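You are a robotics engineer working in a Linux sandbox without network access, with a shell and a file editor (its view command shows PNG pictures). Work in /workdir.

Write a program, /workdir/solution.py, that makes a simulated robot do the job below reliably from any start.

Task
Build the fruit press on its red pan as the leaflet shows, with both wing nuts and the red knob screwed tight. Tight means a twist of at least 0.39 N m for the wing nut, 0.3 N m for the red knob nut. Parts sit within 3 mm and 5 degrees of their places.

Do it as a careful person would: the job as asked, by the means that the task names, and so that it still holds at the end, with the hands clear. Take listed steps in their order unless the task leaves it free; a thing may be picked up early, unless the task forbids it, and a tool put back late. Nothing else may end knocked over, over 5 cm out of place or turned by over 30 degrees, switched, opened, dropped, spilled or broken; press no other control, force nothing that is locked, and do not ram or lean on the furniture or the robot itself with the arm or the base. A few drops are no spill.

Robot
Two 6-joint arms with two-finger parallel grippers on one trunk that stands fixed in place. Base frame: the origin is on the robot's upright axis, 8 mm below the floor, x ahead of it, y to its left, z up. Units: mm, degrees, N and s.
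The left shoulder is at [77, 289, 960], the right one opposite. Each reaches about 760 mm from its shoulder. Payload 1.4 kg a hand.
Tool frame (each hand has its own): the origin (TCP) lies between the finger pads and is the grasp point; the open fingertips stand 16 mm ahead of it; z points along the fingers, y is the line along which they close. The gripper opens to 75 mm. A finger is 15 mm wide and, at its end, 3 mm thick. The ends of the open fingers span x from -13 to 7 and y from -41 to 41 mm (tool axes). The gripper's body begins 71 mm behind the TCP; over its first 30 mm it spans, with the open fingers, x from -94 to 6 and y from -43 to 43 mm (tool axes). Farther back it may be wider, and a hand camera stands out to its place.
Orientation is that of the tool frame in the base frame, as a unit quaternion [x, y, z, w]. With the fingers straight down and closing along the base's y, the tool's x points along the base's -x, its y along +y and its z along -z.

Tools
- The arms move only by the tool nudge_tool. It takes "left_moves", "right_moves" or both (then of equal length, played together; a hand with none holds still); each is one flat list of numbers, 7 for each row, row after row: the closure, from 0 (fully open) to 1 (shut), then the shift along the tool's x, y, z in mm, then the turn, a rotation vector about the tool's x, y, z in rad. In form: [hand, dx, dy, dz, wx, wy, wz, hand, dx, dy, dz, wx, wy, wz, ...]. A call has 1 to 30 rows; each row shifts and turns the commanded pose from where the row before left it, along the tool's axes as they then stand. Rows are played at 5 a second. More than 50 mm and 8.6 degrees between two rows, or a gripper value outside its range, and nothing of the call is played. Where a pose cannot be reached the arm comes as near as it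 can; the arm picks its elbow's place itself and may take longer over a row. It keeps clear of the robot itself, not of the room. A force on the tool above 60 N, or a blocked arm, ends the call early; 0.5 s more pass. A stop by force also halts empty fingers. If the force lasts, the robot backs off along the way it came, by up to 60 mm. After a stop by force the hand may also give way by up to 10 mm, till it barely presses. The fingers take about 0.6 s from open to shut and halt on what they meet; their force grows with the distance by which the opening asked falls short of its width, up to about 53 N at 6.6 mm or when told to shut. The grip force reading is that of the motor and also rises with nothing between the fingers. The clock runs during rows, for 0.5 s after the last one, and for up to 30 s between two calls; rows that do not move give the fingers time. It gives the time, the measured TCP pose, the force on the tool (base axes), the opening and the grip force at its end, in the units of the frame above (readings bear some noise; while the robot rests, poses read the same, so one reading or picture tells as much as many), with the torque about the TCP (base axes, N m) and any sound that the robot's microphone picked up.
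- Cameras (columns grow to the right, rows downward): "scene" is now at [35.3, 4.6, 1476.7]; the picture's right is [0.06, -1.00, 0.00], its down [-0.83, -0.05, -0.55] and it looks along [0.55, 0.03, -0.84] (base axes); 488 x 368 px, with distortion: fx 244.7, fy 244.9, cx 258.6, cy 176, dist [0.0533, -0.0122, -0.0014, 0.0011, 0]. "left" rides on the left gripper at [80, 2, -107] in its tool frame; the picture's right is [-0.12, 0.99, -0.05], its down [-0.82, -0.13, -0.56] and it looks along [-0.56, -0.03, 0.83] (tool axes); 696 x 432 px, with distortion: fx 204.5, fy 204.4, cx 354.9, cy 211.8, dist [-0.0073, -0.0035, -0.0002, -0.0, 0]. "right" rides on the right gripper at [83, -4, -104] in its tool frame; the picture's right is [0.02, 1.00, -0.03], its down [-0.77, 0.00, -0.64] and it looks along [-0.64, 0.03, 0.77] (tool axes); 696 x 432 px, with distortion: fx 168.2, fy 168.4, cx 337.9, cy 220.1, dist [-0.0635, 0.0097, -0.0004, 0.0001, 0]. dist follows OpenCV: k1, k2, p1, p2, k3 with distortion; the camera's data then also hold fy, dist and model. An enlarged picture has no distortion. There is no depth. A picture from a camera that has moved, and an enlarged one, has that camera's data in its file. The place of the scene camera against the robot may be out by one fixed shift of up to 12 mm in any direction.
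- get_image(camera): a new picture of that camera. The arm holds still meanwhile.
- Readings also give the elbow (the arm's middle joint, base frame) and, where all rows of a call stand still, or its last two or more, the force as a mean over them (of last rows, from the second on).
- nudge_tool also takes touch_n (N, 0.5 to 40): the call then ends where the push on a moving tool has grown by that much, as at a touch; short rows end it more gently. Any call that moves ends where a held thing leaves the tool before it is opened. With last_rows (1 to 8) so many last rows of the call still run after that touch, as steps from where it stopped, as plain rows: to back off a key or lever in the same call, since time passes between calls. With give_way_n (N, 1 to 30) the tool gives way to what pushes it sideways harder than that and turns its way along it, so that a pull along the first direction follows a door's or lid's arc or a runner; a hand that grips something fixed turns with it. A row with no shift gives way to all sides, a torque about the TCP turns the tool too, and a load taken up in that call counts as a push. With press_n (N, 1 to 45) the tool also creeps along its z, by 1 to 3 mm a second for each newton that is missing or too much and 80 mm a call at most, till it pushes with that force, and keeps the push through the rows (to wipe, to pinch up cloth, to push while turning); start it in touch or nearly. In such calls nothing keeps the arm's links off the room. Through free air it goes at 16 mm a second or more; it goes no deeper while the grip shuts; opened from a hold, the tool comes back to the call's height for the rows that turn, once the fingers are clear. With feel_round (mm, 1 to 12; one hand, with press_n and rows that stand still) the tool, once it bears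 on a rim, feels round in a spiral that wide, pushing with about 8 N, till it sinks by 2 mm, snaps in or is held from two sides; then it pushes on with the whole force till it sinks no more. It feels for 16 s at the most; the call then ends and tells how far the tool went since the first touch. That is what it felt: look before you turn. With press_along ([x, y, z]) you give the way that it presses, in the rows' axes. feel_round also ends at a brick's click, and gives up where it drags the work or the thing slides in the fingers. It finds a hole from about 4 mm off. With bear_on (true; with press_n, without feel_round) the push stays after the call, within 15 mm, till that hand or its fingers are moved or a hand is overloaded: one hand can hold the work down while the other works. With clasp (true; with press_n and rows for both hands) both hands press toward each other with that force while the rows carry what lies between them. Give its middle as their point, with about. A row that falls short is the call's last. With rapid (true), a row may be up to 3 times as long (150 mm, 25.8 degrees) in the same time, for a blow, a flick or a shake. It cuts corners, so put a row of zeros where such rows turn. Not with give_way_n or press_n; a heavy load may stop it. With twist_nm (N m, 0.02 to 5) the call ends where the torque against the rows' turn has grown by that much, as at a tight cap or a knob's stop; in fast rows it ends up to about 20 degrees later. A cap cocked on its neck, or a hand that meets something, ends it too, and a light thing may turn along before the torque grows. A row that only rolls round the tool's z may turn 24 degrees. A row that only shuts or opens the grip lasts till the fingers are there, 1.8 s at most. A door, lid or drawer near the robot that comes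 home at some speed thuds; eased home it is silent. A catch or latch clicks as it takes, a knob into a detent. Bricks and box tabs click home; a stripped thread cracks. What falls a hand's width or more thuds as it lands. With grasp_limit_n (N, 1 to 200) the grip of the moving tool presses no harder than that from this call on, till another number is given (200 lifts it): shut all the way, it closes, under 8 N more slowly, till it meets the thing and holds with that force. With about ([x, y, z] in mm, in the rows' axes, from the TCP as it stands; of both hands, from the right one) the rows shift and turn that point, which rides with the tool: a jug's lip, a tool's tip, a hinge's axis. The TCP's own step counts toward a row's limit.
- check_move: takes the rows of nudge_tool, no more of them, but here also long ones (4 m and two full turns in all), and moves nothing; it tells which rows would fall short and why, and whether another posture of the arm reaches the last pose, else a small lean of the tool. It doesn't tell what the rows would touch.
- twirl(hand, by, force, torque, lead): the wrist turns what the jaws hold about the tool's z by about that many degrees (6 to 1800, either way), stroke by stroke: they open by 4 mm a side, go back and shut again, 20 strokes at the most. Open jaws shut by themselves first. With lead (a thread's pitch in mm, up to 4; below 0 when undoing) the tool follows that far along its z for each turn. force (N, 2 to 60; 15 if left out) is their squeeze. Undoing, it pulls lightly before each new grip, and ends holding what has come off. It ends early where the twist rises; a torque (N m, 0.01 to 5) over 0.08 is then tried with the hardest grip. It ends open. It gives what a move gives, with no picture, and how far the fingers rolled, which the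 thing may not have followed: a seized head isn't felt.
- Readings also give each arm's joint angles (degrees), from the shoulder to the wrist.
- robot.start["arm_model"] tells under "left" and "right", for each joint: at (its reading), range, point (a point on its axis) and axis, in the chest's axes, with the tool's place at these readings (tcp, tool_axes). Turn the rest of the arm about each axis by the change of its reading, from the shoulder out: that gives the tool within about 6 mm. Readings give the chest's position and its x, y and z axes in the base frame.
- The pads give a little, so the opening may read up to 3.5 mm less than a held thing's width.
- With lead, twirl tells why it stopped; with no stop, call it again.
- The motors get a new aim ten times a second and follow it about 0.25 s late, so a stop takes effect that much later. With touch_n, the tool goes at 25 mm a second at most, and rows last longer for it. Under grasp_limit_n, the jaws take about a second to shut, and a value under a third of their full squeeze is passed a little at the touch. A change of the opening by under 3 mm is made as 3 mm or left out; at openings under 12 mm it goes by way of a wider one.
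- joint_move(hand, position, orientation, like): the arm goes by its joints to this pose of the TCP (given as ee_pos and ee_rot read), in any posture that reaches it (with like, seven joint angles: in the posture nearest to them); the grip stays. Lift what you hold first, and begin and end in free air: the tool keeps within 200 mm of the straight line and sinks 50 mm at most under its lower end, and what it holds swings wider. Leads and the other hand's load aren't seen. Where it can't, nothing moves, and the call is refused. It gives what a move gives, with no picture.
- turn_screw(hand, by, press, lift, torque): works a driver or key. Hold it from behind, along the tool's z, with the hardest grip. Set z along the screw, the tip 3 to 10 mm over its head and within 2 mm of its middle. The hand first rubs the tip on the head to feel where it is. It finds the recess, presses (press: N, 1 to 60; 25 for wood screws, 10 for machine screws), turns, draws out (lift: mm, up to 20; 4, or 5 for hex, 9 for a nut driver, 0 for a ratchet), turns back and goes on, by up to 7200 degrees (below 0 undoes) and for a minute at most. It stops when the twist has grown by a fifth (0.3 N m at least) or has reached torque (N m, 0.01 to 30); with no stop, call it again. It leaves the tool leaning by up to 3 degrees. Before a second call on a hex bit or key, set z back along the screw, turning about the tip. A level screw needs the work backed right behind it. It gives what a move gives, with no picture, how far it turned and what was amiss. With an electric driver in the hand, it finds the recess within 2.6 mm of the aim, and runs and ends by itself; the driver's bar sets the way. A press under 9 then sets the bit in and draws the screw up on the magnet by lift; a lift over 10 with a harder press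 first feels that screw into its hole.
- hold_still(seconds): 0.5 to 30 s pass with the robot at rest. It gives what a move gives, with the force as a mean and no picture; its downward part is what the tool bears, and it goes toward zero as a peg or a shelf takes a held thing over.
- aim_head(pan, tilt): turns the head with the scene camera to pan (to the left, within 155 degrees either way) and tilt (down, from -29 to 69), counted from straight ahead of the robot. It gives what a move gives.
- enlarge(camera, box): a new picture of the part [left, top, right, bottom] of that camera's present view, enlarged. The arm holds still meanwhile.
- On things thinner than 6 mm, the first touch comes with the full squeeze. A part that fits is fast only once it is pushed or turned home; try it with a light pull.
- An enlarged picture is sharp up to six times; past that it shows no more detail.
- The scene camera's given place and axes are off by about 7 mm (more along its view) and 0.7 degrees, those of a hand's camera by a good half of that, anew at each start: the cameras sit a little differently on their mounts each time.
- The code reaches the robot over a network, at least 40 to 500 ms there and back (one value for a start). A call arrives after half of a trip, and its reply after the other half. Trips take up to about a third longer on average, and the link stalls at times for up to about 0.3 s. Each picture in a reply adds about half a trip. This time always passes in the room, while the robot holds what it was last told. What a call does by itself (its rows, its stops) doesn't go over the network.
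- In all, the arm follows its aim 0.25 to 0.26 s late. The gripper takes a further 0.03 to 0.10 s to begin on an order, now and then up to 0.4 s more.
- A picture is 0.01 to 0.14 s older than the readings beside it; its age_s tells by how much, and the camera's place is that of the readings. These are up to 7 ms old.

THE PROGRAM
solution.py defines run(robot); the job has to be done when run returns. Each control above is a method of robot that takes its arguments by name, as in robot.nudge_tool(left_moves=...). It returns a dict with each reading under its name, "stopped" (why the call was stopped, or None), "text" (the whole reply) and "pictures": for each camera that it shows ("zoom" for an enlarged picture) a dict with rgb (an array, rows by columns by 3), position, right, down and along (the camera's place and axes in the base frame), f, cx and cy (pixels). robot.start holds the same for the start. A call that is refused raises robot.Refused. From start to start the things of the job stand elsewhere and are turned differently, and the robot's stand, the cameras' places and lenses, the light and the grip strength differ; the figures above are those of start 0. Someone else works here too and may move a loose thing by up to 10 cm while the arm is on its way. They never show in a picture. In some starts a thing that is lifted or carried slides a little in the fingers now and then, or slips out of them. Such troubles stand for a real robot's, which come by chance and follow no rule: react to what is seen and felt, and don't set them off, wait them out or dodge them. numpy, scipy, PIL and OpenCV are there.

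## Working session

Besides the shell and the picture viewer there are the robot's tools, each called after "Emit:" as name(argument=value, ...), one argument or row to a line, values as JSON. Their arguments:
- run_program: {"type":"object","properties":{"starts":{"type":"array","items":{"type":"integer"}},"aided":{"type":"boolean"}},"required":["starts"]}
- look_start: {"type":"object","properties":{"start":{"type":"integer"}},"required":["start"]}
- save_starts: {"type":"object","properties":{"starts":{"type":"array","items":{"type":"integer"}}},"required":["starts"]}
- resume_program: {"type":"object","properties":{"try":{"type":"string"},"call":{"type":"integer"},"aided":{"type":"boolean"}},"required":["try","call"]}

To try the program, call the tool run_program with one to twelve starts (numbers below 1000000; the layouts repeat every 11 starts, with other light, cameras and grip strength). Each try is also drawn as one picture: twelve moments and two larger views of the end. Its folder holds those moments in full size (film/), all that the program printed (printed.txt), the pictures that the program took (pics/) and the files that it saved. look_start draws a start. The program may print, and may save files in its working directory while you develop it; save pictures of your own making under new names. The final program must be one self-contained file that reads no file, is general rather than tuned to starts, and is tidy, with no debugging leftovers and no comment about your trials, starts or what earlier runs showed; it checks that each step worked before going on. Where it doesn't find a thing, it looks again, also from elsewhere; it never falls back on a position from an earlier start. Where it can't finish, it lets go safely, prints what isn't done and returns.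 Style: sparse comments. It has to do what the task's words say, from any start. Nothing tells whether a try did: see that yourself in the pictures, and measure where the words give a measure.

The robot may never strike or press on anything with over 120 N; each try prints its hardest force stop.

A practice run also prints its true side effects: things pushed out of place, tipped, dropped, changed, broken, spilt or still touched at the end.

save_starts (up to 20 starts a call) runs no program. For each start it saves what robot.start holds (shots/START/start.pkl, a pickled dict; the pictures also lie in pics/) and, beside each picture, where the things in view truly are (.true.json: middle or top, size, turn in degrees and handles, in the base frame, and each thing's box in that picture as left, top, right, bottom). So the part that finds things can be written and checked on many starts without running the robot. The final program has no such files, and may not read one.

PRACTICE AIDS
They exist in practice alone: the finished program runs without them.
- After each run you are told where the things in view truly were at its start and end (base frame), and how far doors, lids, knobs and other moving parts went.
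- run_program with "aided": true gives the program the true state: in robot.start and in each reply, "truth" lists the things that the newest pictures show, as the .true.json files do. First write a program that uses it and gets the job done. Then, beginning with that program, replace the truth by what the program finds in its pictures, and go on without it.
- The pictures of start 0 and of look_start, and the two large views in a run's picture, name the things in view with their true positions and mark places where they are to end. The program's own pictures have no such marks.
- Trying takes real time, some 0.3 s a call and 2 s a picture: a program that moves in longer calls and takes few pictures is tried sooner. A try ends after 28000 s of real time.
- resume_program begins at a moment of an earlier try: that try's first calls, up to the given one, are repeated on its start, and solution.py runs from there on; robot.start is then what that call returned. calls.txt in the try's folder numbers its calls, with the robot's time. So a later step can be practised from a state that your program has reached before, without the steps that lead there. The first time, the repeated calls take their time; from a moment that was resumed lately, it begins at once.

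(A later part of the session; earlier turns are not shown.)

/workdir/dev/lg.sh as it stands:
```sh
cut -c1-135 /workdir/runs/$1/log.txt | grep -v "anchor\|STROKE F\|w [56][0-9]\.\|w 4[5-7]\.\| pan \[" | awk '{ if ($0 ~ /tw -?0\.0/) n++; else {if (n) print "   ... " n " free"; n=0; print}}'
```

Emit:
run_program(
  starts=[14,16,17,19],
  aided=true,
)

```text
start 14: the program ran to its end; ended at 1569 s after 789 calls; force stops 0; side effects: none; picture: runs/029_start14/film.png
truly, at the start (base frame, mm): press pan middle [559.0, 142.0, 829.0], turned -69.0 degrees; foot ring middle [379.0, 401.0, 747.0], turned -42.0 degrees; oak stave middle [534.0, -119.0, 787.0], turned 96.0 degrees; oak stave middle [540.0, -178.0, 787.0], turned 96.0 degrees; oak stave middle [573.0, -228.0, 787.0], turned 97.0 degrees; oak stave middle [583.0, -322.0, 787.0], turned 139.0 degrees; oak stave middle [779.0, -256.0, 782.0], turned 6.0 degrees; oak stave middle [685.0, -169.0, 782.0], turned -108.0 degrees; oak stave middle [711.0, -230.0, 782.0], turned 133.0 degrees; oak stave middle [678.0, -96.0, 782.0], turned 93.0 degrees; long sleeve middle [456.0, -234.0, 770.0], turned 76.0 degrees; short sleeve middle [453.0, -127.0, 760.0], turned -156.0 degrees; long sleeve middle [460.0, -195.0, 770.0], turned 178.0 degrees; short sleeve middle [507.0, -290.0, 760.0], turned -54.0 degrees; top hoop middle [540.0, 424.0, 747.0], turned 136.0 degrees; press plate middle [375.0, -158.0, 804.0], turned -167.0 degrees
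truly, at the end (base frame, mm): press pan middle [551.0, 135.0, 829.0], turned -75.0 degrees; foot ring middle [560.0, 137.0, 759.0], turned -75.0 degrees; oak stave middle [609.0, 109.0, 804.0], turned 61.0 degrees; oak stave middle [614.0, 152.0, 804.0], turned 105.0 degrees; oak stave middle [507.0, 123.0, 804.0], turned 105.0 degrees; oak stave middle [588.0, 185.0, 804.0], turned 150.0 degrees; oak stave middle [575.0, 84.0, 804.0], turned 16.0 degrees; oak stave middle [532.0, 89.0, 804.0], turned 151.0 degrees; oak stave middle [546.0, 192.0, 804.0], turned -165.0 degrees; oak stave middle [512.0, 166.0, 804.0], turned -120.0 degrees; long sleeve middle [535.0, 229.0, 795.0], turned 123.0 degrees; short sleeve middle [585.0, 45.0, 868.0], turned 137.0 degrees; long sleeve middle [585.0, 46.0, 795.0], turned -147.0 degrees; short sleeve middle [536.0, 228.0, 868.0], turned 77.0 degrees; top hoop middle [560.0, 137.0, 836.0], turned 105.0 degrees; press plate middle [559.0, 136.0, 817.0], turned -117.0 degrees
785 the handle is no longer where it was
787 there is no clear way for the arm
787 there is no clear way for the arm
787 there is no clear way for the arm
787 there is no clear way for the arm
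787 there is no clear way for the arm
787 there is no clear way for the arm
FAILED RuntimeError('too many troubles')

start 16: the program ran to its end; ended at 1885 s after 844 calls; force stops 0; side effects: none; picture: runs/029_start16/film.png
truly, at the start (base frame, mm): press pan middle [516.0, -160.0, 826.0], turned 100.0 degrees; foot ring middle [367.0, 173.0, 744.0], turned -131.0 degrees; oak stave middle [451.0, -369.0, 784.0], turned 85.0 degrees; oak stave middle [417.0, -430.0, 784.0], turned 71.0 degrees; oak stave middle [466.0, -476.0, 784.0], turned 73.0 degrees; oak stave middle [649.0, -431.0, 780.0], turned 179.0 degrees; oak stave middle [580.0, -396.0, 780.0], turned 71.0 degrees; oak stave middle [556.0, -573.0, 780.0], turned -53.0 degrees; oak stave middle [593.0, -455.0, 780.0], turned -24.0 degrees; oak stave middle [648.0, -507.0, 780.0], turned 100.0 degrees; long sleeve middle [368.0, -302.0, 762.0], turned 171.0 degrees; short sleeve middle [394.0, -467.0, 758.0], turned -139.0 degrees; long sleeve middle [374.0, -437.0, 767.0], turned -29.0 degrees; short sleeve middle [392.0, -519.0, 758.0], turned 0.0 degrees; top hoop middle [522.0, 160.0, 744.0], turned 87.0 degrees; press plate middle [298.0, -362.0, 801.0], turned 63.0 degrees
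truly, at the end (base frame, mm): press pan middle [516.0, -160.0, 826.0], turned 100.0 degrees; foot ring middle [507.0, -161.0, 757.0], turned -80.0 degrees; oak stave middle [498.0, -108.0, 801.0], turned 10.0 degrees; oak stave middle [517.0, -216.0, 801.0], turned -170.0 degrees; oak stave middle [539.0, -116.0, 801.0], turned 145.0 degrees; oak stave middle [476.0, -207.0, 801.0], turned 145.0 degrees; oak stave middle [562.0, -152.0, 801.0], turned 100.0 degrees; oak stave middle [453.0, -171.0, 801.0], turned 100.0 degrees; oak stave middle [553.0, -193.0, 801.0], turned 55.0 degrees; oak stave middle [463.0, -131.0, 801.0], turned -125.0 degrees; long sleeve middle [490.0, -70.0, 792.0], turned 142.0 degrees; short sleeve middle [523.0, -254.0, 863.0], turned 176.0 degrees; long sleeve middle [522.0, -253.0, 792.0], turned 137.0 degrees; short sleeve middle [491.0, -70.0, 863.0], turned 34.0 degrees; top hoop middle [507.0, -162.0, 832.0], turned 100.0 degrees; press plate middle [508.0, -161.0, 813.0], turned 70.0 degrees
170 there is no clear way for the arm
ALL DONE 841 1883.8
841 the arms can't both hold the pan and turn the nut
FAILED Trouble("the arms can't both hold the pan and turn the nut")

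start 17: the program ran to its end; ended at 1885 s after 870 calls; force stops 0; side effects: none; picture: runs/029_start17/film.png
truly, at the start (base frame, mm): press pan middle [425.0, -86.0, 840.0], turned -73.0 degrees; foot ring middle [263.0, 181.0, 758.0], turned 102.0 degrees; oak stave middle [455.0, -322.0, 799.0], turned 100.0 degrees; oak stave middle [443.0, -365.0, 799.0], turned 108.0 degrees; oak stave middle [423.0, -481.0, 799.0], turned -101.0 degrees; oak stave middle [486.0, -497.0, 799.0], turned 100.0 degrees; oak stave middle [587.0, -330.0, 794.0], turned -129.0 degrees; oak stave middle [639.0, -475.0, 794.0], turned 77.0 degrees; oak stave middle [687.0, -505.0, 794.0], turned -2.0 degrees; oak stave middle [592.0, -382.0, 794.0], turned -15.0 degrees; long sleeve middle [389.0, -352.0, 782.0], turned -137.0 degrees; short sleeve middle [350.0, -280.0, 767.0], turned -17.0 degrees; long sleeve middle [414.0, -377.0, 782.0], turned -14.0 degrees; short sleeve middle [415.0, -529.0, 772.0], turned 76.0 degrees; top hoop middle [413.0, 221.0, 758.0], turned -93.0 degrees; press plate middle [313.0, -362.0, 815.0], turned -52.0 degrees
truly, at the end (base frame, mm): press pan middle [425.0, -85.0, 840.0], turned -74.0 degrees; foot ring middle [434.0, -83.0, 771.0], turned 106.0 degrees; oak stave middle [450.0, -135.0, 816.0], turned -163.0 degrees; oak stave middle [380.0, -98.0, 816.0], turned -74.0 degrees; oak stave middle [419.0, -29.0, 816.0], turned -164.0 degrees; oak stave middle [460.0, -34.0, 816.0], turned 151.0 degrees; oak stave middle [408.0, -131.0, 816.0], turned 151.0 degrees; oak stave middle [483.0, -109.0, 816.0], turned -118.0 degrees; oak stave middle [386.0, -56.0, 816.0], turned 62.0 degrees; oak stave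 middle [488.0, -67.0, 816.0], turned 106.0 degrees; long sleeve middle [407.0, 8.0, 806.0], turned -29.0 degrees; short sleeve middle [460.0, -173.0, 878.0], turned -10.0 degrees; long sleeve middle [460.0, -173.0, 806.0], turned -158.0 degrees; short sleeve middle [408.0, 7.0, 878.0], turned 135.0 degrees; top hoop middle [434.0, -83.0, 847.0], turned -74.0 degrees; press plate middle [435.0, -84.0, 828.0], turned -24.0 degrees
75 the ring has slid too far in the fingers
111 the ring has slid too far in the fingers
ALL DONE 867 1883.0
867 the arms can't both hold the pan and turn the nut
FAILED Trouble("the arms can't both hold the pan and turn the nut")

start 19: the program ran to its end; ended at 1470 s after 717 calls; force stops 0; side effects: none; picture: runs/029_start19/film.png
truly, at the start (base frame, mm): press pan middle [574.0, 112.0, 842.0], turned -84.0 degrees; foot ring middle [384.0, 374.0, 761.0], turned -95.0 degrees; oak stave middle [515.0, -105.0, 801.0], turned 97.0 degrees; oak stave middle [548.0, -155.0, 801.0], turned 103.0 degrees; oak stave middle [548.0, -215.0, 801.0], turned 86.0 degrees; oak stave middle [644.0, -94.0, 797.0], turned 166.0 degrees; oak stave middle [571.0, -99.0, 801.0], turned 97.0 degrees; oak stave middle [578.0, -157.0, 801.0], turned 97.0 degrees; oak stave middle [674.0, -210.0, 797.0], turned 124.0 degrees; oak stave middle [742.0, -280.0, 797.0], turned 57.0 degrees; long sleeve middle [447.0, -132.0, 784.0], turned 170.0 degrees; short sleeve middle [484.0, -202.0, 775.0], turned 107.0 degrees; long sleeve middle [463.0, -254.0, 784.0], turned -177.0 degrees; short sleeve middle [501.0, -282.0, 775.0], turned 166.0 degrees; top hoop middle [543.0, 405.0, 761.0], turned -112.0 degrees; press plate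 middle [344.0, -150.0, 818.0], turned -69.0 degrees
truly, at the end (base frame, mm): press pan middle [574.0, 112.0, 842.0], turned -84.0 degrees; foot ring middle [582.0, 113.0, 774.0], turned -84.0 degrees; oak stave middle [625.0, 78.0, 818.0], turned 51.0 degrees; oak stave middle [577.0, 168.0, 818.0], turned -174.0 degrees; oak stave middle [636.0, 119.0, 818.0], turned 96.0 degrees; oak stave middle [589.0, 59.0, 818.0], turned -174.0 degrees; oak stave middle [548.0, 70.0, 818.0], turned 141.0 degrees; oak stave middle [617.0, 156.0, 818.0], turned 141.0 degrees; oak stave middle [528.0, 108.0, 818.0], turned 96.0 degrees; oak stave middle [539.0, 148.0, 818.0], turned -129.0 degrees; long sleeve middle [592.0, 20.0, 809.0], turned -134.0 degrees; short sleeve middle [498.0, -216.0, 775.0], turned 116.0 degrees; long sleeve middle [573.0, 205.0, 809.0], turned -179.0 degrees; short sleeve middle [524.0, -292.0, 775.0], turned 175.0 degrees; top hoop middle [583.0, 113.0, 849.0], turned -84.0 degrees; press plate middle [582.0, 112.0, 830.0], turned 21.0 degrees
202 the stave doesn't sit in its place
242 the stave doesn't sit in its place
427 the long sleeve is no longer where it was
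497 the long sleeve doesn't sit in its place
592 the plate doesn't sit in its place
659 the plate is no longer where it was
FAILED RuntimeError('seeking too long')
```

View /workdir/runs/029_start16/film.png

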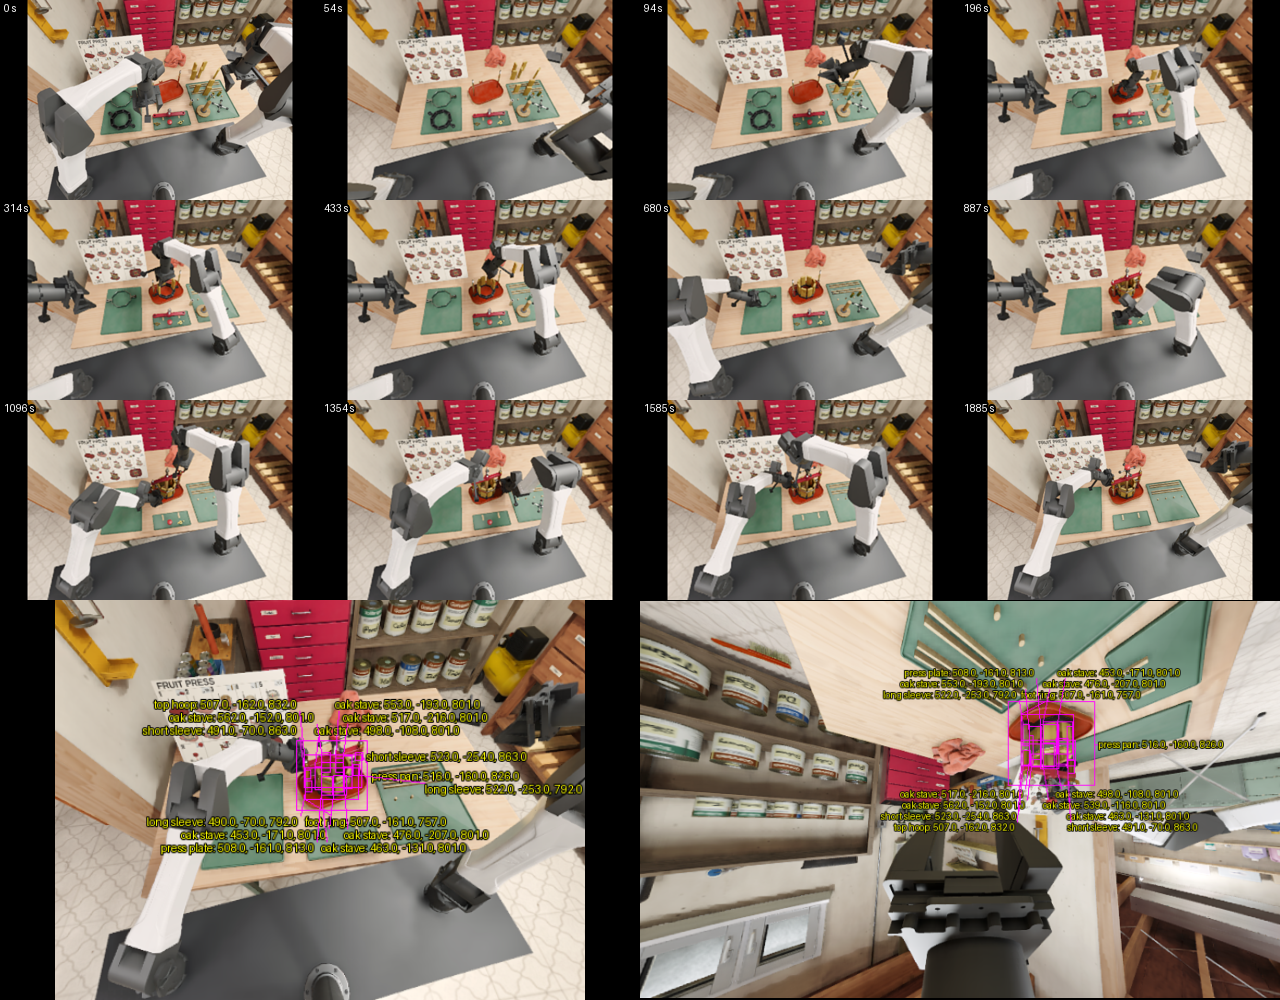

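```bash
cd /workdir; for s in 14 16 17 19; do tail -1 runs/029_start$s/log.txt; done; sh dev/lg.sh 029_start14 | awk '$1>=535' | grep -v "swing.*tw -\?0\.[01]" | head -120
```

```text
 787  1539  2387 STATE 787 
 841  1884  3088 STATE 841 
 867  1883  2956 STATE 867 
 714  1458  1877 STATE 714 
 535   935  1132     aimed [-16.1   7.   -8.6] [ 0.9 -1.5 -3. ]
 538   935  1135     in_hand q0.58 s2.4 [ 1.8  1.1 -1.2][0.2 0.3 0.3]
 541   943  1142     aimed [ 0.1 -0.2 -0.4] [ 1.7 -0.1 -2.9]
 542   945  1144     sink 23.7 [ 0.3 -0.3 -1. ] [ 0.6 -0.4 -3.4] 10.9
 543   947  1148     sink -1.5 [ 0.4  0.1 -0.8] [-0.7  0.4 -2.6] 10.9
 548   950  1155   SEATED beam q0.52 s2.4 [-0.2 -0.2 -0.5][ 0.5 -0.1  0.6]
 548   950  1155 STATE 548 
 548   950  1155 MOVE nut [321.9  31.6 743.6] left direct cost 3.0 tilt 45 w 20.1 short 0.0
 553   961  1162     standing q0.58 s2.0 [-3.   1.5 -0.6][-0.  -0.1  3.8]
 557   969  1167     descended [0.1 0.1 0.2][-0.  -0.1 -0.1] [ 0.4 -0.2  0.6]
 558   970  1168     gripped 19.0 [-0.5 -0.2  0.5] [-0.5 -0.1 -0.7]
 562   974  1176     in_hand q0.47 s1.1 [ 3.3 -4.3  0.7][1.6 1.5 0.6]
 565   974  1181     in_hand q0.50 s1.1 [ 3.3 -4.5  0.6][1.3 1.6 0.6]
 566   980  1184     aimed [ 0.5  0.2 -0.7] [1.5 0.4 0.6]
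 569   980  1188     in_hand q0.54 s1.1 [-1.1  3.1 -1.6][-1.6 -1.9 -3.9]
 572   980  1194     in_hand q0.54 s1.2 [-1.1  3.1 -1.8][-1.6 -1.5 -4.1]
 576   992  1203     aimed [ 0.5 -0.4  0.3] [ 5.3 -1.6  1. ]
 577   994  1208     sink 8.8 [-0.3 -0.6 -1. ] [ 4.2 -0.5  0.3] 19.0
 578   995  1211     sink 5.0 [-0.2 -0.6 -1.4] [-3.3  1.6 -1.5] 19.0
 583   998  1218   SEATED nut q0.47 s2.5 [-0.4 -1.3  5.6][  0.4  -0.4 175.1]
 583   998  1218 STATE 583 
 583   998  1218 SCREW nut right [75. -5. 85.]
 591  1017  1229     descended [0.7 0.3 0.4][-0.  -0.2 -0.1] [0.8 0.4 0. ]
 595  1022  1235   SEATED nut q0.58 s1.0 [-0.5 -0.9  5.5][ 0.1  0.3 -1.3]
 598  1029  1239     descended [ 0.   0.5 -0.3][0.  0.2 0.1] [ 0.2  0.  -0.1]
 613  1079  1347   SEATED nut q0.62 s0.9 [-0.5  1.   3.1][ 0.5 -1.1 66.3]
 628  1130  1456   SEATED nut q0.56 s0.9 [-0.9  1.9  1.4][  0.1  -0.8 -26.9]
 643  1182  1570   SEATED nut q0.63 s0.8 [-2.5  3.4 -0.3][   0.6    0.6 -114.7]
 647  1200  1606   !! nudge_tool stopped in row 9 (right hand): the torque grew by the amount asked; the commanded pose is now the meas
 651  1207  1629     swing 21 [ 0.5 -0.4  1.3][ 0.   0.1 -1.9] [ 1.5 -1.3 -0.2] tw 0.30 w 19.3 H [-2.6 -0.5  0.6]
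 652  1209  1636     swing 11 [ 0.6 -0.4  1.2][ 0.2 -0.7 -2.4] [ 2.2 -1.4 -1.4] tw 0.35 w 19.3 H [-2.6 -0.5  0.6]
 653  1211  1642     swing 2 [ 1.4 -2.   1.3][ 0.6 -1.1 -2.9] [ 1.9 -1.4 -1.4] tw 0.36 w 19.6 H [-2.6 -0.5  0.6]
 654  1212  1649     swing -5 [ 0.2 -1.6  1.4][ 0.7 -1.3 -3.1] [ 0.8 -1.9 -0.2] tw 0.39 w 19.9 H [-2.6 -0.5  0.6]
 654  1212  1649     held 4.8 [-2.6 -0.5 -1. ][-0.5  1.   0.6] [-0.2  0.3  1.5]
 658  1218  1668     swing -5 [1.1 1.3 1.3][ 0.6 -1.3 -2. ] [ 0.3 -2.1  0.2] tw 0.33 w 19.9 H [-2.3 -0.6  0.6]
 658  1218  1668     held 4.8 [-2.3 -0.6 -1. ][-0.5  1.   0.6] [0.8 0.4 2.1]
 662  1227  1697     swing 74 [ 2.8  0.4 -2.5][-1.   0.3 -2.5] [ 1.9 -0.8 -0.6] tw 0.60 w 44.5 H [-3.4 -0.   1.1]
 663  1229  1702     swing 70 [ 5.1 -0.3 -2.4][-1.   0.4 -3.6] [-1.  -3.3  1.6] tw 0.39 w 44.2 H [-4.   0.4  1.2]
 664  1230  1708     swing 63 [ 4.5 -1.3 -2.3][-0.8  0.9 -3.9] [-1.5 -3.6  0.9] tw 0.30 w 43.7 H [-4.   0.4  1.2]
 665  1232  1714     held 5.0 [-4.   0.4 -0.8][-0.5  1.8  1.2] [ 2.6  1.2 -0.5]
 668  1234  1721     PRESS MOVED [546.  139.7 757.3] 108.0
 668  1234  1722   SEATED nut q0.61 s0.8 [ 0.5 -0.   0.1][ 1.9 -0.1 66.9]
 670  1239  1739   !! nudge_tool stopped in row 3 (right hand): the torque grew by the amount asked; the commanded pose is now the meas
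 673  1244  1756     held 5.3 [-5.2  6.  -0.9][-0.6  3.2  3. ] [ 2.7  0.2 -4.9]
 674  1245  1760   STROKE True [3.4 4.5 0. ][ 0.   0.  57.2]
 677  1246  1766     PRESS MOVED [542.5 136.2 757.3] 105.5
 677  1246  1767   SEATED nut q0.62 s0.9 [ 0.3  0.8 -1. ][-0.   0.2 60.7]
 680  1256  1790 STATE 680 
 680  1256  1790 MOVE nut [318.2 167.1 743.9] left direct cost 1.8 tilt 38 w 20.1 short 0.0
 684  1262  1795     standing q0.61 s1.6 [-0.   0.1 -0.3][ 0.1 -0.1  0.3]
 689  1271  1800     descended [-0.4 -0.1  2.2][-0.  -0.1 -0.2] [-0.8  0.1  0.3]
 690  1273  1801     gripped 19.0 [-0.4 -0.1  2.2] [-0.6  1.   1.4]
 694  1276  1809     in_hand q0.49 s2.0 [-0.7 -1.7  0.9][ 0.5 -1.1 -0.6]
 698  1285  1816     aimed [ 0.8  1.  -1. ] [-2.6 -0.2 -1.2]
 699  1288  1821     sink 8.8 [-0.4  1.3 -4.1] [ 0.4 -0.9  0.5] 19.0
 700  1288  1824     sink 5.0 [-0.4  1.4 -3.7] [ 0.  -0.2  0. ] 19.0
 705  1292  1833   SEATED nut q0.57 s3.0 [-0.5  0.4  6.2][ 0.9 -0.1 -0. ]
 705  1292  1833 STATE 705 
 705  1292  1833 SCREW nut left [ 22.5 -45.   45. ]
 712  1311  1845     descended [ 0.2 -0.5  1.1][-0.1 -0.1 -0.3] [-0.8 -0.6 -0.4]
 716  1316  1852   SEATED nut q0.69 s1.7 [-0.4  0.5  6.1][   0.6    2.7 -179.7]
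 721  1327  1859     descended [-0.2  0.9  3.4][-0.1 -0.2 -0.3] [1.2 0.5 1. ]
 736  1380  1975   SEATED nut q0.60 s1.3 [ 0.1 -0.6  4. ][-0.3  0.3 29.1]
 751  1440  2097   SEATED nut q0.58 s1.2 [-0.  -0.6  1.8][ 0.1  0.5 28.5]
 761  1489  2209   !! nudge_tool stopped in row 14 (left hand): the torque grew by the amount asked; the commanded pose is now the meas
 765  1495  2229     swing -45 [-0.2  0.5  2.3][-0.2 -0.5 -1.6] [-0.8  0.2  0.6] tw 0.22 w 44.8 H [-0.5 -0.8  0.2]
 765  1495  2229     held 6.2 [-0.5 -0.8  0.2][-0.  -0.4  0.2] [1.4 1.2 0.4]
 769  1504  2256     swing 34 [-1.2  0.1 -0. ][ 0.3  0.3 -2.5] [ 1.9 -1.1 -0.7] tw 0.49 w 19.0 H [-0.5 -0.9  0.2]
 770  1505  2262     swing 29 [-1.2  0.3 -0. ][ 0.2  0.7 -3. ] [ 1.3 -1.5 -1.2] tw 0.53 w 19.0 H [-0.5 -0.9  0.2]
 771  1507  2268     swing 25 [-1.3  0.4 -0. ][ 0.4  0.5 -3.7] [ 1.  -1.4 -0.3] tw 0.67 w 19.0 H [-0.4 -0.8  0.2]
 771  1507  2268     held 6.2 [-0.4 -0.8  0.2][-0.  -0.4  0.2] [ 0.6  2.2 -0.4]
 772  1508  2272   STROKE True [-0.3 -1.3  0.2][ -0.    0.  -74.9]
 775  1509  2280   SEATED nut q0.57 s0.9 [-0.2 -1.   0.1][ -0.6  -1.  -75.8]
 778  1519  2307 STATE 778 
 778  1519  2307 MOVE handle [ 384.1 -283.6  743.7] left direct cost 1.6 tilt 45 w 8.8 short 0.0
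 785  1534  2318     standing q0.43 s1.2 [-0.7  0.6  1.9][ 0.1 -0.1 -0.2]
 785  1534  2318 TROUBLE the handle is no longer where it was ['persist', '<lambda>', 'finish', 'fill', 'pick']
 785  1534  2318 STATE 785 to recover
 787  1539  2331 TROUBLE there is no clear way for the arm ['free_hands', 'stand_by', 'travel', 'route', 'route', 'route', 'route']
 787  1539  2331 STATE 787 to recover
 787  1539  2342 TROUBLE there is no clear way for the arm ['free_hands', 'stand_by', 'travel', 'route', 'route', 'route', 'route']
 787  1539  2342 STATE 787 to recover
 787  1539  2354 TROUBLE there is no clear way for the arm ['free_hands', 'stand_by', 'travel', 'route', 'route', 'route', 'route']
 787  1539  2354 STATE 787 to recover
 787  1539  2365 TROUBLE there is no clear way for the arm ['free_hands', 'stand_by', 'travel', 'route', 'route', 'route', 'route']
 787  1539  2365 STATE 787 to recover
 787  1539  2376 TROUBLE there is no clear way for the arm ['free_hands', 'stand_by', 'travel', 'route', 'route', 'route', 'route']
 787  1539  2376 STATE 787 to recover
 787  1539  2387 TROUBLE there is no clear way for the arm ['free_hands', 'stand_by', 'travel', 'route', 'route', 'route', 'route']
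 787  1539  2387 Traceback (most recent call last):
  File "solution.py", line 2464, in run
    for seat in P.order(todo): job.persist(lambda: finish(job,P,seat))
                               ~~~~~~~~~~~^^^^^^^^^^^^^^^^^^^^^^^^^^^^
  File "solution.py", line 2166, in persist
    self.recover()
    ~~~~~~~~~~~~^^
  File "solution.py", line 2387, in new
    fn(s, *a); return old(s, *a, **k)
                      ~~~^^^^^^^^^^^^
  File "solution.py", line 2345, in new
    r = old(s, *a, **k); fn(s, r, *a); return r
  File "solution.py", line 2144, in recover
    self.free_hands()
    ~~~~~~~~~~~~~~~^^
  File "solution.py", line 2109, in free_hands
    self.stand_by()
    ~~~~~~~~~~~~~^^
  File "solution.py", line 1968, in stand_by
    self.travel(arm, target)
    ~~~~~~~~~~~^^^^^^^^^^^^^
  File "solution.py", line 1961, in travel
    rows = route(arm, Relief(self.world, load), other.balls(other.tool()), arm.true_pose(arm.wish), target, points)
  File "solution.py", line 1772, in route
    return route(arm, relief, balls, start, end, points, level - 1)
  File "solution.py", line 1772, in route
    return route(arm, relief, balls, start, end, points, level - 1)
  File "solution.py", line 1772, in route
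    return route(arm, relief, balls, start, end, points, level - 1)
  File "solution.py", line 1773, in route
    raise Trouble("there is no clear way for the arm")
```

```bash
cd /workdir && cut -c1-150 runs/029_start16/log.txt | awk '$1>=160 && $1<=215' | grep -v "standing"; echo; cut -c1-150 runs/029_start17/log.txt | awk '$1<=170' | grep -v " \(9[0-9]\|13[0-9]\) .*standing"
```

```text
 162   314   474     anchor q0.52 s1.9 [ 0.3 -0.4  0. ][ 0.  -0.   0.2]
 162   314   475   SEATED stave q0.78 s2.2 [-0.1 -0.5  0.7][ 0.2 -0.2  0.2]
 162   314   475 STATE 162 
 162   314   476 MOVE stave [ 462.4 -476.1  736.4] right direct cost 0.9 tilt 23 w 11.6 short 0.0
 169   329   484     descended [-0.5  0.6 -1.1][-0.1  0.   0. ] [ 0.6 -1.   1.3]
 170   331   485     gripped 10.8 [-0.3  0.5  0.8] [ 1.2 -1.2  1.2]
 170   331   486 TROUBLE there is no clear way for the arm ['fill', 'insert', 'travel', 'route', 'route', 'route', 'route']
 170   331   486 STATE 170 to recover
 174   338   495     in_hand q0.65 s1.6 [-0.5  0.2  0.6][-0.4  0.1 -1.1]
 175   340   497     aimed [ 1.  -0.5  0.4] [-1.6 -1.  -0.3]
 176   342   498     sink -2.5 [-0.1  0.1 -2.3] [1.2 1.1 2.4] 10.8
 194   352   515     anchor q0.61 s2.1 [ 0.2 -0.6  0. ][ 0.  -0.   0.2]
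 194   352   517 STATE 194 recovered
 194   352   517 MOVE stave [390.  -30.5 732. ] right direct cost 2.9 tilt 23 w 11.6 short 0.0
 201   374   528     descended [-0.9  0.7  0.6][-0.   0.1  0.3] [-0.3 -1.  -0.3]
 202   376   529     gripped 10.8 [-0.5  0.6  0.4] [-0.3 -0.6  0.4]
 206   380   536     anchor q0.60 s1.8 [ 0.5 -0.6  0. ][ 0.  -0.   0.2]
 206   380   537     in_hand q0.71 s2.0 [-0.1  0.6  2.3][-0.1  0.1 -0. ]
 210   390   545     aimed [0.2 0.1 1.2] [ 0.1  0.7 -0.4]
 211   392   547     sink 4.0 [-0.6 -0.3 -4.1] [ 0.   0.7 -0.2] 10.8
 212   394   549     sink -1.5 [-0.6 -0.3 -1.7] [0.2 0.1 1.8] 10.8

  60   103   282   FOUND handle [ 327.5 -486.5  750. ] up 1.00 least 0.36 q0.50 s5.5
  60   103   282 survey size 1.060 21
  60   103   282 STATE 60 surveyed
  60   103   282 MOVE ring [255.9 178.4 750.3] left direct cost 4.7 tilt 45 w 18.7 short 0.0
  67   153   311     standing q0.71 s1.9 [-0.   0.2 -0. ][ 0.5 -0.1  0.1]
  70   159   315     descended [ 0.  -0.3 -0.1][-0.1 -0.  -0.1] [-0.1  0.1  0.4]
  71   161   317     gripped 19.8 [ 1.1  1.5 -0.9] [-0.8  0.7  1.8]
  75   166   325     PRESS MOVED [424.2 -87.6 762.6] 106.4
  75   166   325     anchor q0.51 s1.3 [-0.  0.  0.][0. 0. 0.]
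  75   166   326     in_hand q0.56 s2.8 [ 4.1 -1.7 -3.3][ 2.1 -0.2  3.2]
  75   166   326 TROUBLE the ring has slid too far in the fingers ['run', 'persist', '<lambda>', 'finish', 'fill', 'insert']
  75   166   326 STATE 75 to recover
  79   173   336     in_hand q0.56 s2.8 [-0.2  1.7  1.5][-0.3  0.3  0.5]
  80   177   339     aimed [-0.4  0.1  0.7] [ 0.6 -0.2 -1.6]
  81   179   341     sink -2.5 [-0.5  0.9 -2.8] [-0.9  1.3  5.7] 19.5
  98   188   356     anchor q0.61 s1.1 [-0.6  0.2  0. ][ 0.   0.  -0.1]
  98   188   358 STATE 98 recovered
  98   188   358 MOVE ring [257.7 177.3 749. ] left direct cost 7.7 tilt 45 w 18.7 short 0.0
 102   202   364     standing q0.72 s1.9 [-0.6 -0.2  1.3][0.2 0.1 0.2]
 106   210   369     descended [-0.9  0.8  0.1][ 0.  -0.1  0. ] [-0.5 -0.1  0.7]
 107   212   371     gripped 19.4 [-0.3  2.1 -0.5] [-0.3 -0.6  1.3]
 111   217   380     anchor q0.53 s1.2 [-0.3  0.   0. ][ 0. -0. -0.]
 111   217   381     in_hand q0.61 s2.8 [ 2.4 -0.9 -1. ][ 0.2 -1.6  1.7]
 111   217   381 TROUBLE the ring has slid too far in the fingers ['run', 'persist', '<lambda>', 'finish', 'fill', 'insert']
 111   217   381 STATE 111 to recover
 115   224   391     in_hand q0.56 s2.8 [-0.   1.3  0.8][-0.2  0.1 -0.1]
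 117   230   395     aimed [ 0.5 -0.5  0.8] [-0.6 -0.1 -1.6]
 118   232   398     sink -2.5 [-1.4 -0.4 -2.7] [-1.5  1.5  3.5] 18.6
 135   242   413     anchor q0.61 s1.1 [-0.6  0.2  0. ][ 0.   0.  -0.1]
 135   242   415 STATE 135 recovered
 135   242   415 MOVE ring [257.9 179.5 748.9] left direct cost 10.7 tilt 45 w 18.7 short 0.0
 142   261   424     descended [1.8 0.1 1.1][ 0.  -0.3  0.2] [-0.3 -0.2  0.4]
 143   262   426     gripped 20.2 [2.6 1.3 0.2] [-0.5  0.2  3.5]
 147   267   434     anchor q0.53 s1.2 [-0.3  0.  -0. ][ 0.  0. -0.]
 147   267   435     in_hand q0.31 s2.8 [ 3.2 -1.2 -1.3][1.  0.1 2.2]
 150   267   439     anchor q0.55 s1.6 [-0.3  0.1  0. ][ 0. -0. -0.]
 150   267   440     in_hand q0.32 s2.8 [ 3.4 -1.2 -1.2][1.  0.1 2.1]
 152   277   445     aimed [-1.6  0.3  0.5] [-0.4  0.9 -2. ]
 155   277   448     anchor q0.53 s1.3 [-0.2 -0.1 -0. ][ 0. -0.  0.]
 155   277   449     in_hand q0.54 s2.8 [ 2.5  0.5 -3.3][1.7 0.5 2.2]
 158   285   456     aimed [0.4 0.1 0.2] [ 0.  -0.5 -1.8]
 159   287   458     sink 163.9 [ 0.4 -0.1 -2.2] [ 0.2 -0.8 -1.3] 20.2
 160   289   460     sink 124.9 [ 0.   0.2 -0.5] [-0.5  0.5 -2.3] 20.0
 161   292   462     sink 85.9 [ 0.2 -0.2  0.3] [ 0.2 -0.6 -1.3] 20.0
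 162   294   464     sink 46.9 [ 0.5 -0.5 -0.2] [ 0.7 -0.1 -0.9] 20.0
 163   296   465     sink 7.9 [-0.2 -0.7 -0.9] [-0.4  0.5 -2.7] 20.0
 168   299   470     anchor q0.52 s1.4 [ 0.  0. -0.][ 0.  -0.  -0.2]
 168   299   472   SEATED ring q0.54 s2.7 [-0.7 -0.4  0.8][-0.1 -0.2  0. ]
 168   299   472 STATE 168 
 168   299   476 MOVE stave [ 410.9 -485.   749.5] right direct cost 1.4 tilt -7 w 33.5 short 0.0
```

```bash
cd /workdir && cut -c1-135 runs/029_start19/log.txt | awk '{ if ($4=="standing" && $1==p) next; p=$1; print}' | awk '($1>=178 && $1<=300) || ($1>=418 && $1<=715)' | grep -v "STATE\|anchor\|aimed\|descended"
```

```text
 182   343   498     standing q0.77 s1.0 [-1.9  3.9  1.2][ 0.2  0.1 -1.5]
 187   352   503     gripped 11.0 [ 0.9 -0.8  1.9] [-0.6  0.6 -0.2]
 191   356   510     in_hand q0.78 s1.9 [ 0.3 -0.   0.9][ 0.6 -0.2  0.3]
 196   367   520     sink 3.9 [-0.4 -0.1 -1. ] [0.5 0.5 0.6] 10.8
 197   368   522     sink -1.5 [-0.3  0.1 -4.1] [-0.3  0.5  0.3] 10.8
 202   371   527   SEATED stave q0.79 s2.0 [-0.1 -0.6  3. ][ 0.  -0.1  0.1]
 202   371   527 TROUBLE the stave doesn't sit in its place ['<module>', 'run', 'persist', '<lambda>', 'finish', 'fill']
 218   379   549 MOVE stave [614.  159.8 768.4] left direct cost 15.7 tilt 38 w 11.5 short 0.0
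 222   398   558     standing q0.81 s1.1 [ 1.3 -0.2 -1.3][-0.1 -0.  -1. ]
 226   405   563     gripped 11.0 [-0.4  1.2  0. ] [-0.8 -0.7 -0.5]
 230   408   570     in_hand q0.80 s1.7 [-0.2 -0.5 -2.2][0.6 0.1 0. ]
 236   423   587     SHAKEN
 236   423   587     sink 3.9 [-0.3 -0.4 -2. ] [-0.1  1.   0.1] 10.8
 237   424   589     sink -1.5 [-0.1 -0.5 -4.5] [-0.1  0.7  2.3] 10.8
 242   427   596   SEATED stave q0.81 s2.0 [-0.1 -0.6  3. ][-0.1 -0.  -0.2]
 242   427   596 TROUBLE the stave doesn't sit in its place ['<module>', 'run', 'persist', '<lambda>', 'finish', 'fill']
 258   435   617 MOVE stave [614.3 160.8 768.1] left direct cost 20.6 tilt 30 w 11.5 short 5.9
 262   454   626     standing q0.78 s1.1 [ 0.6 -0.5 -0.9][-0.1  0.1 -1.4]
 267   462   632     gripped 11.0 [ 1.1 -0.5  3.1] [ 0.2 -0.6 -0.1]
 271   465   639     in_hand q0.78 s2.0 [-0.5 -1.8 -1.3][ 0.9 -0.1 -0.3]
 275   474   647     sink 5.9 [ 0.4 -0.1 -2.1] [ 0.9 -0.1  0.3] 10.8
 276   475   648     sink 5.9 [ 0.4 -0.1 -1.9] [0.9 0.5 0.4] 10.8
 281   478   654   SEATED stave q0.80 s2.0 [ 0.3 -0.5  3. ][-0.1 -0.1 -0.2]
 281   478   654 MOVE stave [639.2 -90.  745.9] right direct cost 1.6 tilt 60 w 11.5 short 0.0
 287   492   662     standing q0.85 s0.8 [-0.9  0.2  2.4][-0.  -0.2  0.4]
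 291   499   667     gripped 10.8 [-0.2 -0.9 -0.3] [-0.6 -1.   0.9]
 295   504   675     in_hand q0.75 s1.8 [0.6 0.3 1.7][0.7 0.2 0.1]
 300   514   685     sink 3.9 [-0.4  1.2 -0.7] [-0.4  0.5  0.4] 10.8
 421   718   898   SEATED stave q0.71 s1.9 [0.6 0.7 2.6][ 0.1 -0.1  0.2]
 421   718   898 MOVE long sleeve [ 458.3 -250.3  751.1] right direct cost 3.8 tilt 60 w 18.3 short 0.0
 427   731   908     standing q0.33 s1.5 [ 0.2 -4.2 -0.4][ 0.2  0.1 -0. ]
 427   731   908 TROUBLE the long sleeve is no longer where it was ['persist', '<lambda>', 'finish', 'fill', 'pick']
 442   736   921   SEEK [[ 339.  -146.1  752.1]
 443   736   930   FOUND plate [ 347.6 -180.5  750.2] up 1.00 least 0.42 q0.69 s2.0
 443   736   933   FOUND handle [ 394.7 -278.5  745.7] up 1.00 least 0.42 q0.58 s1.7
 443   736   938   FOUND short sleeve [ 495.3 -213.6  748.9] up 1.00 least 0.42 q0.77 s2.0
 443   736   938   FOUND long sleeve [ 448.3 -148.6  749. ] up 1.00 least 0.42 q0.70 s2.0
 443   736   938   FOUND long sleeve [ 480.6 -267.6  748.8] up 1.00 least 0.42 q0.76 s1.8
 443   736   939 MOVE long sleeve [ 448.3 -148.6  749. ] left direct cost 5.1 tilt 45 w 18.3 short 32.2
 447   763   953     standing q0.62 s1.5 [ 0.2 -0.1  0.7][-0.  0. -0.]
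 452   772   959     gripped 17.6 [-0.3  0.4  1.1] [ 1.2  0.2 -0.2]
 456   776   967     in_hand q0.62 s1.8 [ 0.5  0.  -0.3][-0.2 -0.1  0.2]
 460   785   978     sink 150.5 [0.1 0.6 0.1] [1.4 0.2 0.8] 17.6
 461   787   981     sink 111.0 [-0.6  0.3 -0.1] [ 1.2 -1.3  0.6] 17.6
 462   789   984     sink 71.6 [-0.2  0.2 -1.1] [-0.3  0.6 -0.1] 17.6
 463   791   986     sink 32.2 [-0.5  0.9 -1.8] [-0.1 -0.3  0. ] 17.6
 468   794   993   SEATED long sleeve q0.68 s2.4 [-0.6 -0.1  1.8][-0.1 -0.1 -0. ]
 468   794   993 MOVE long sleeve [ 480.6 -267.6  748.8] left direct cost 6.6 tilt 60 w 18.3 short 0.0
 474   805  1002     standing q0.67 s1.1 [-0.4  1.9  1.7][ 0.  -0.1  0. ]
 481   817  1011     gripped 17.2 [-0.4 -0.4  1.9] [-0.7  0.9  0.5]
 485   822  1022     in_hand q0.64 s2.2 [-0.2 -0.2 -0.6][ 0.   0.4 -0.1]
 488   829  1032     sink 150.5 [-0.2 -0.1 -1.8] [0.7 0.8 0.5] 17.2
 489   831  1035     sink 112.5 [-0.1 -0.1 -2.5] [1.9 1.1 1.5] 17.2
 490   833  1038     sink 74.5 [-0.2 -0.1 -2.5] [-0.1 -0.2  0.3] 17.2
 491   835  1042     sink 36.5 [-0.2 -0.2 -1.7] [-0.7 -0.1 -0.3] 17.2
 492   837  1046     sink -1.5 [-0.7 -0.2 -3.3] [ 0.1 -0.4  0.5] 17.2
 497   840  1053   SEATED long sleeve q0.69 s2.1 [-0.7 -0.5  3.2][ 0.1  0.1 -0. ]
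 497   840  1053 TROUBLE the long sleeve doesn't sit in its place ['<module>', 'run', 'persist', '<lambda>', 'finish', 'fill']
 515   852  1072   SEEK [[ 495.5 -278.1  751.4]]
 516   852  1079   FOUND short sleeve [ 519.8 -289.5  749.5] up 1.00 least 0.42 q0.73 s1.8
 516   852  1079 MOVE long sleeve [569.5 209.2 775.1] left direct cost 5.7 tilt 75 w 18.3 short 16.7
 520   868  1087     standing q0.66 s1.4 [-0.2 -0.2 -0.1][-0.2  0.1 -0. ]
 526   878  1095     gripped 16.9 [0.5 0.4 1.7] [-1.1 -0.1  0.2]
 530   881  1103     in_hand q0.61 s2.1 [-0.3 -0.8  1.1][-0.1 -0.5  0.3]
 532   886  1109     sink 150.5 [0.2 0.9 1.4] [ 1.4  0.  -1.1] 16.9
 533   888  1111     sink 117.0 [0.1 0.6 0.8] [-0.4  0.8 -0.1] 16.9
 534   890  1115     sink 83.6 [0.2 0.7 2.3] [-0.2  0.9 -0.2] 16.9
 535   892  1118     sink 50.2 [0.1 0.7 1.5] [-1.  -0.5  0. ] 16.9
 536   894  1121     sink 16.7 [0.3 0.7 1.7] [ 0.3  1.  -0.1] 16.9
 541   898  1127   SEATED long sleeve q0.67 s1.6 [-0.3  0.3  2.2][-0.3  0.4 -0. ]
 541   898  1127 MOVE hoop [539.  409.3 750.8] left direct cost 3.6 tilt 30 w 2.8 short 21.1
 545   905  1133     standing q0.50 s1.5 [0.1 0.2 0.8][ 0.3 -0.4 -0. ]
 549   912  1137     gripped 2.2 [-0.   0.4  1.2] [ 0.9 -0.1 -0.3]
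 553   917  1146     in_hand q0.60 s2.0 [-0.2 -1.6  1.1][ 0.9 -0.1 -0.8]
 558   928  1155     sink 86.4 [0.7 0.9 0.3] [ 0.4 -0.9 -0.1] 2.2
 559   930  1159     sink 53.7 [ 0.7  0.7 -1.9] [ 2.9 -1.3 -1.5] 2.2
 560   932  1162     sink 21.1 [ 0.4  0.5 -2.2] [-0.7 -0.7 -1. ] 2.2
 565   935  1171   SEATED hoop q0.64 s1.5 [-0.1  0.   2. ][-0.4 -0.1  0.1]
 565   935  1172 MOVE plate [ 347.6 -180.5  750.2] left direct cost 0.6 tilt 38 w 21.3 short 0.0
 571   946  1179     standing q0.78 s1.5 [-0.4  0.1  0.5][-0.1 -0.  -0. ]
 575   953  1183     gripped 20.5 [ 0.9 -0.6 -0.7] [-0.6  1.3  0.2]
 579   958  1192     in_hand q0.75 s2.6 [ 0.1 -0.3 -2.4][-0.2  0.2  0.1]
 584   970  1202     sink 90.4 [ 0.7  0.6 -0.6] [0.7 0.9 0.4] 20.5
 585   972  1204     sink 59.8 [ 0.4  0.5 -1.4] [ 0.4 -0.7 -1.4] 20.5
 586   973  1206     sink 29.1 [ 1.9 -0.2 -1.6] [-2.   1.2 -1.1] 20.5
 587   975  1208     sink -1.5 [ 0.4  0.1 -5.1] [-0.4  0.8 -0.8] 20.5
 592   978  1215   SEATED plate q0.65 s1.0 [-1.3 -0.2  2.9][-0.4  0.   0. ]
 592   978  1215 TROUBLE the plate doesn't sit in its place ['<module>', 'run', 'persist', '<lambda>', 'finish', 'fill']
 610   990  1233   SEEK [[578.4 115.3 765.6]]
 656  1218  1585 MOVE plate [578.4 115.3 765.6] left direct cost 13.6 tilt 60 w 21.3 short 0.0
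 659  1254  1603     standing q0.78 s0.2 [-0.7  0.4 -0.1][-0.1  0.1 -0. ]
 659  1254  1603 TROUBLE the plate is no longer where it was ['persist', '<lambda>', 'finish', 'fill', 'pick']
 675  1260  1618   SEEK [[578.4 115.3 765.6]]
 714  1458  1877 Traceback (most recent call last):
```

Emit:
save_starts(
  starts=[14,16,17,19],
)

```text
shots/14: start.pkl, pics/000_scene.true.json, pics/000_right.true.json, pics/000_left.true.json
shots/16: start.pkl, pics/000_scene.true.json, pics/000_right.true.json, pics/000_left.true.json
shots/17: start.pkl, pics/000_scene.true.json, pics/000_right.true.json, pics/000_left.true.json
shots/19: start.pkl, pics/000_scene.true.json, pics/000_right.true.json, pics/000_left.true.json
```

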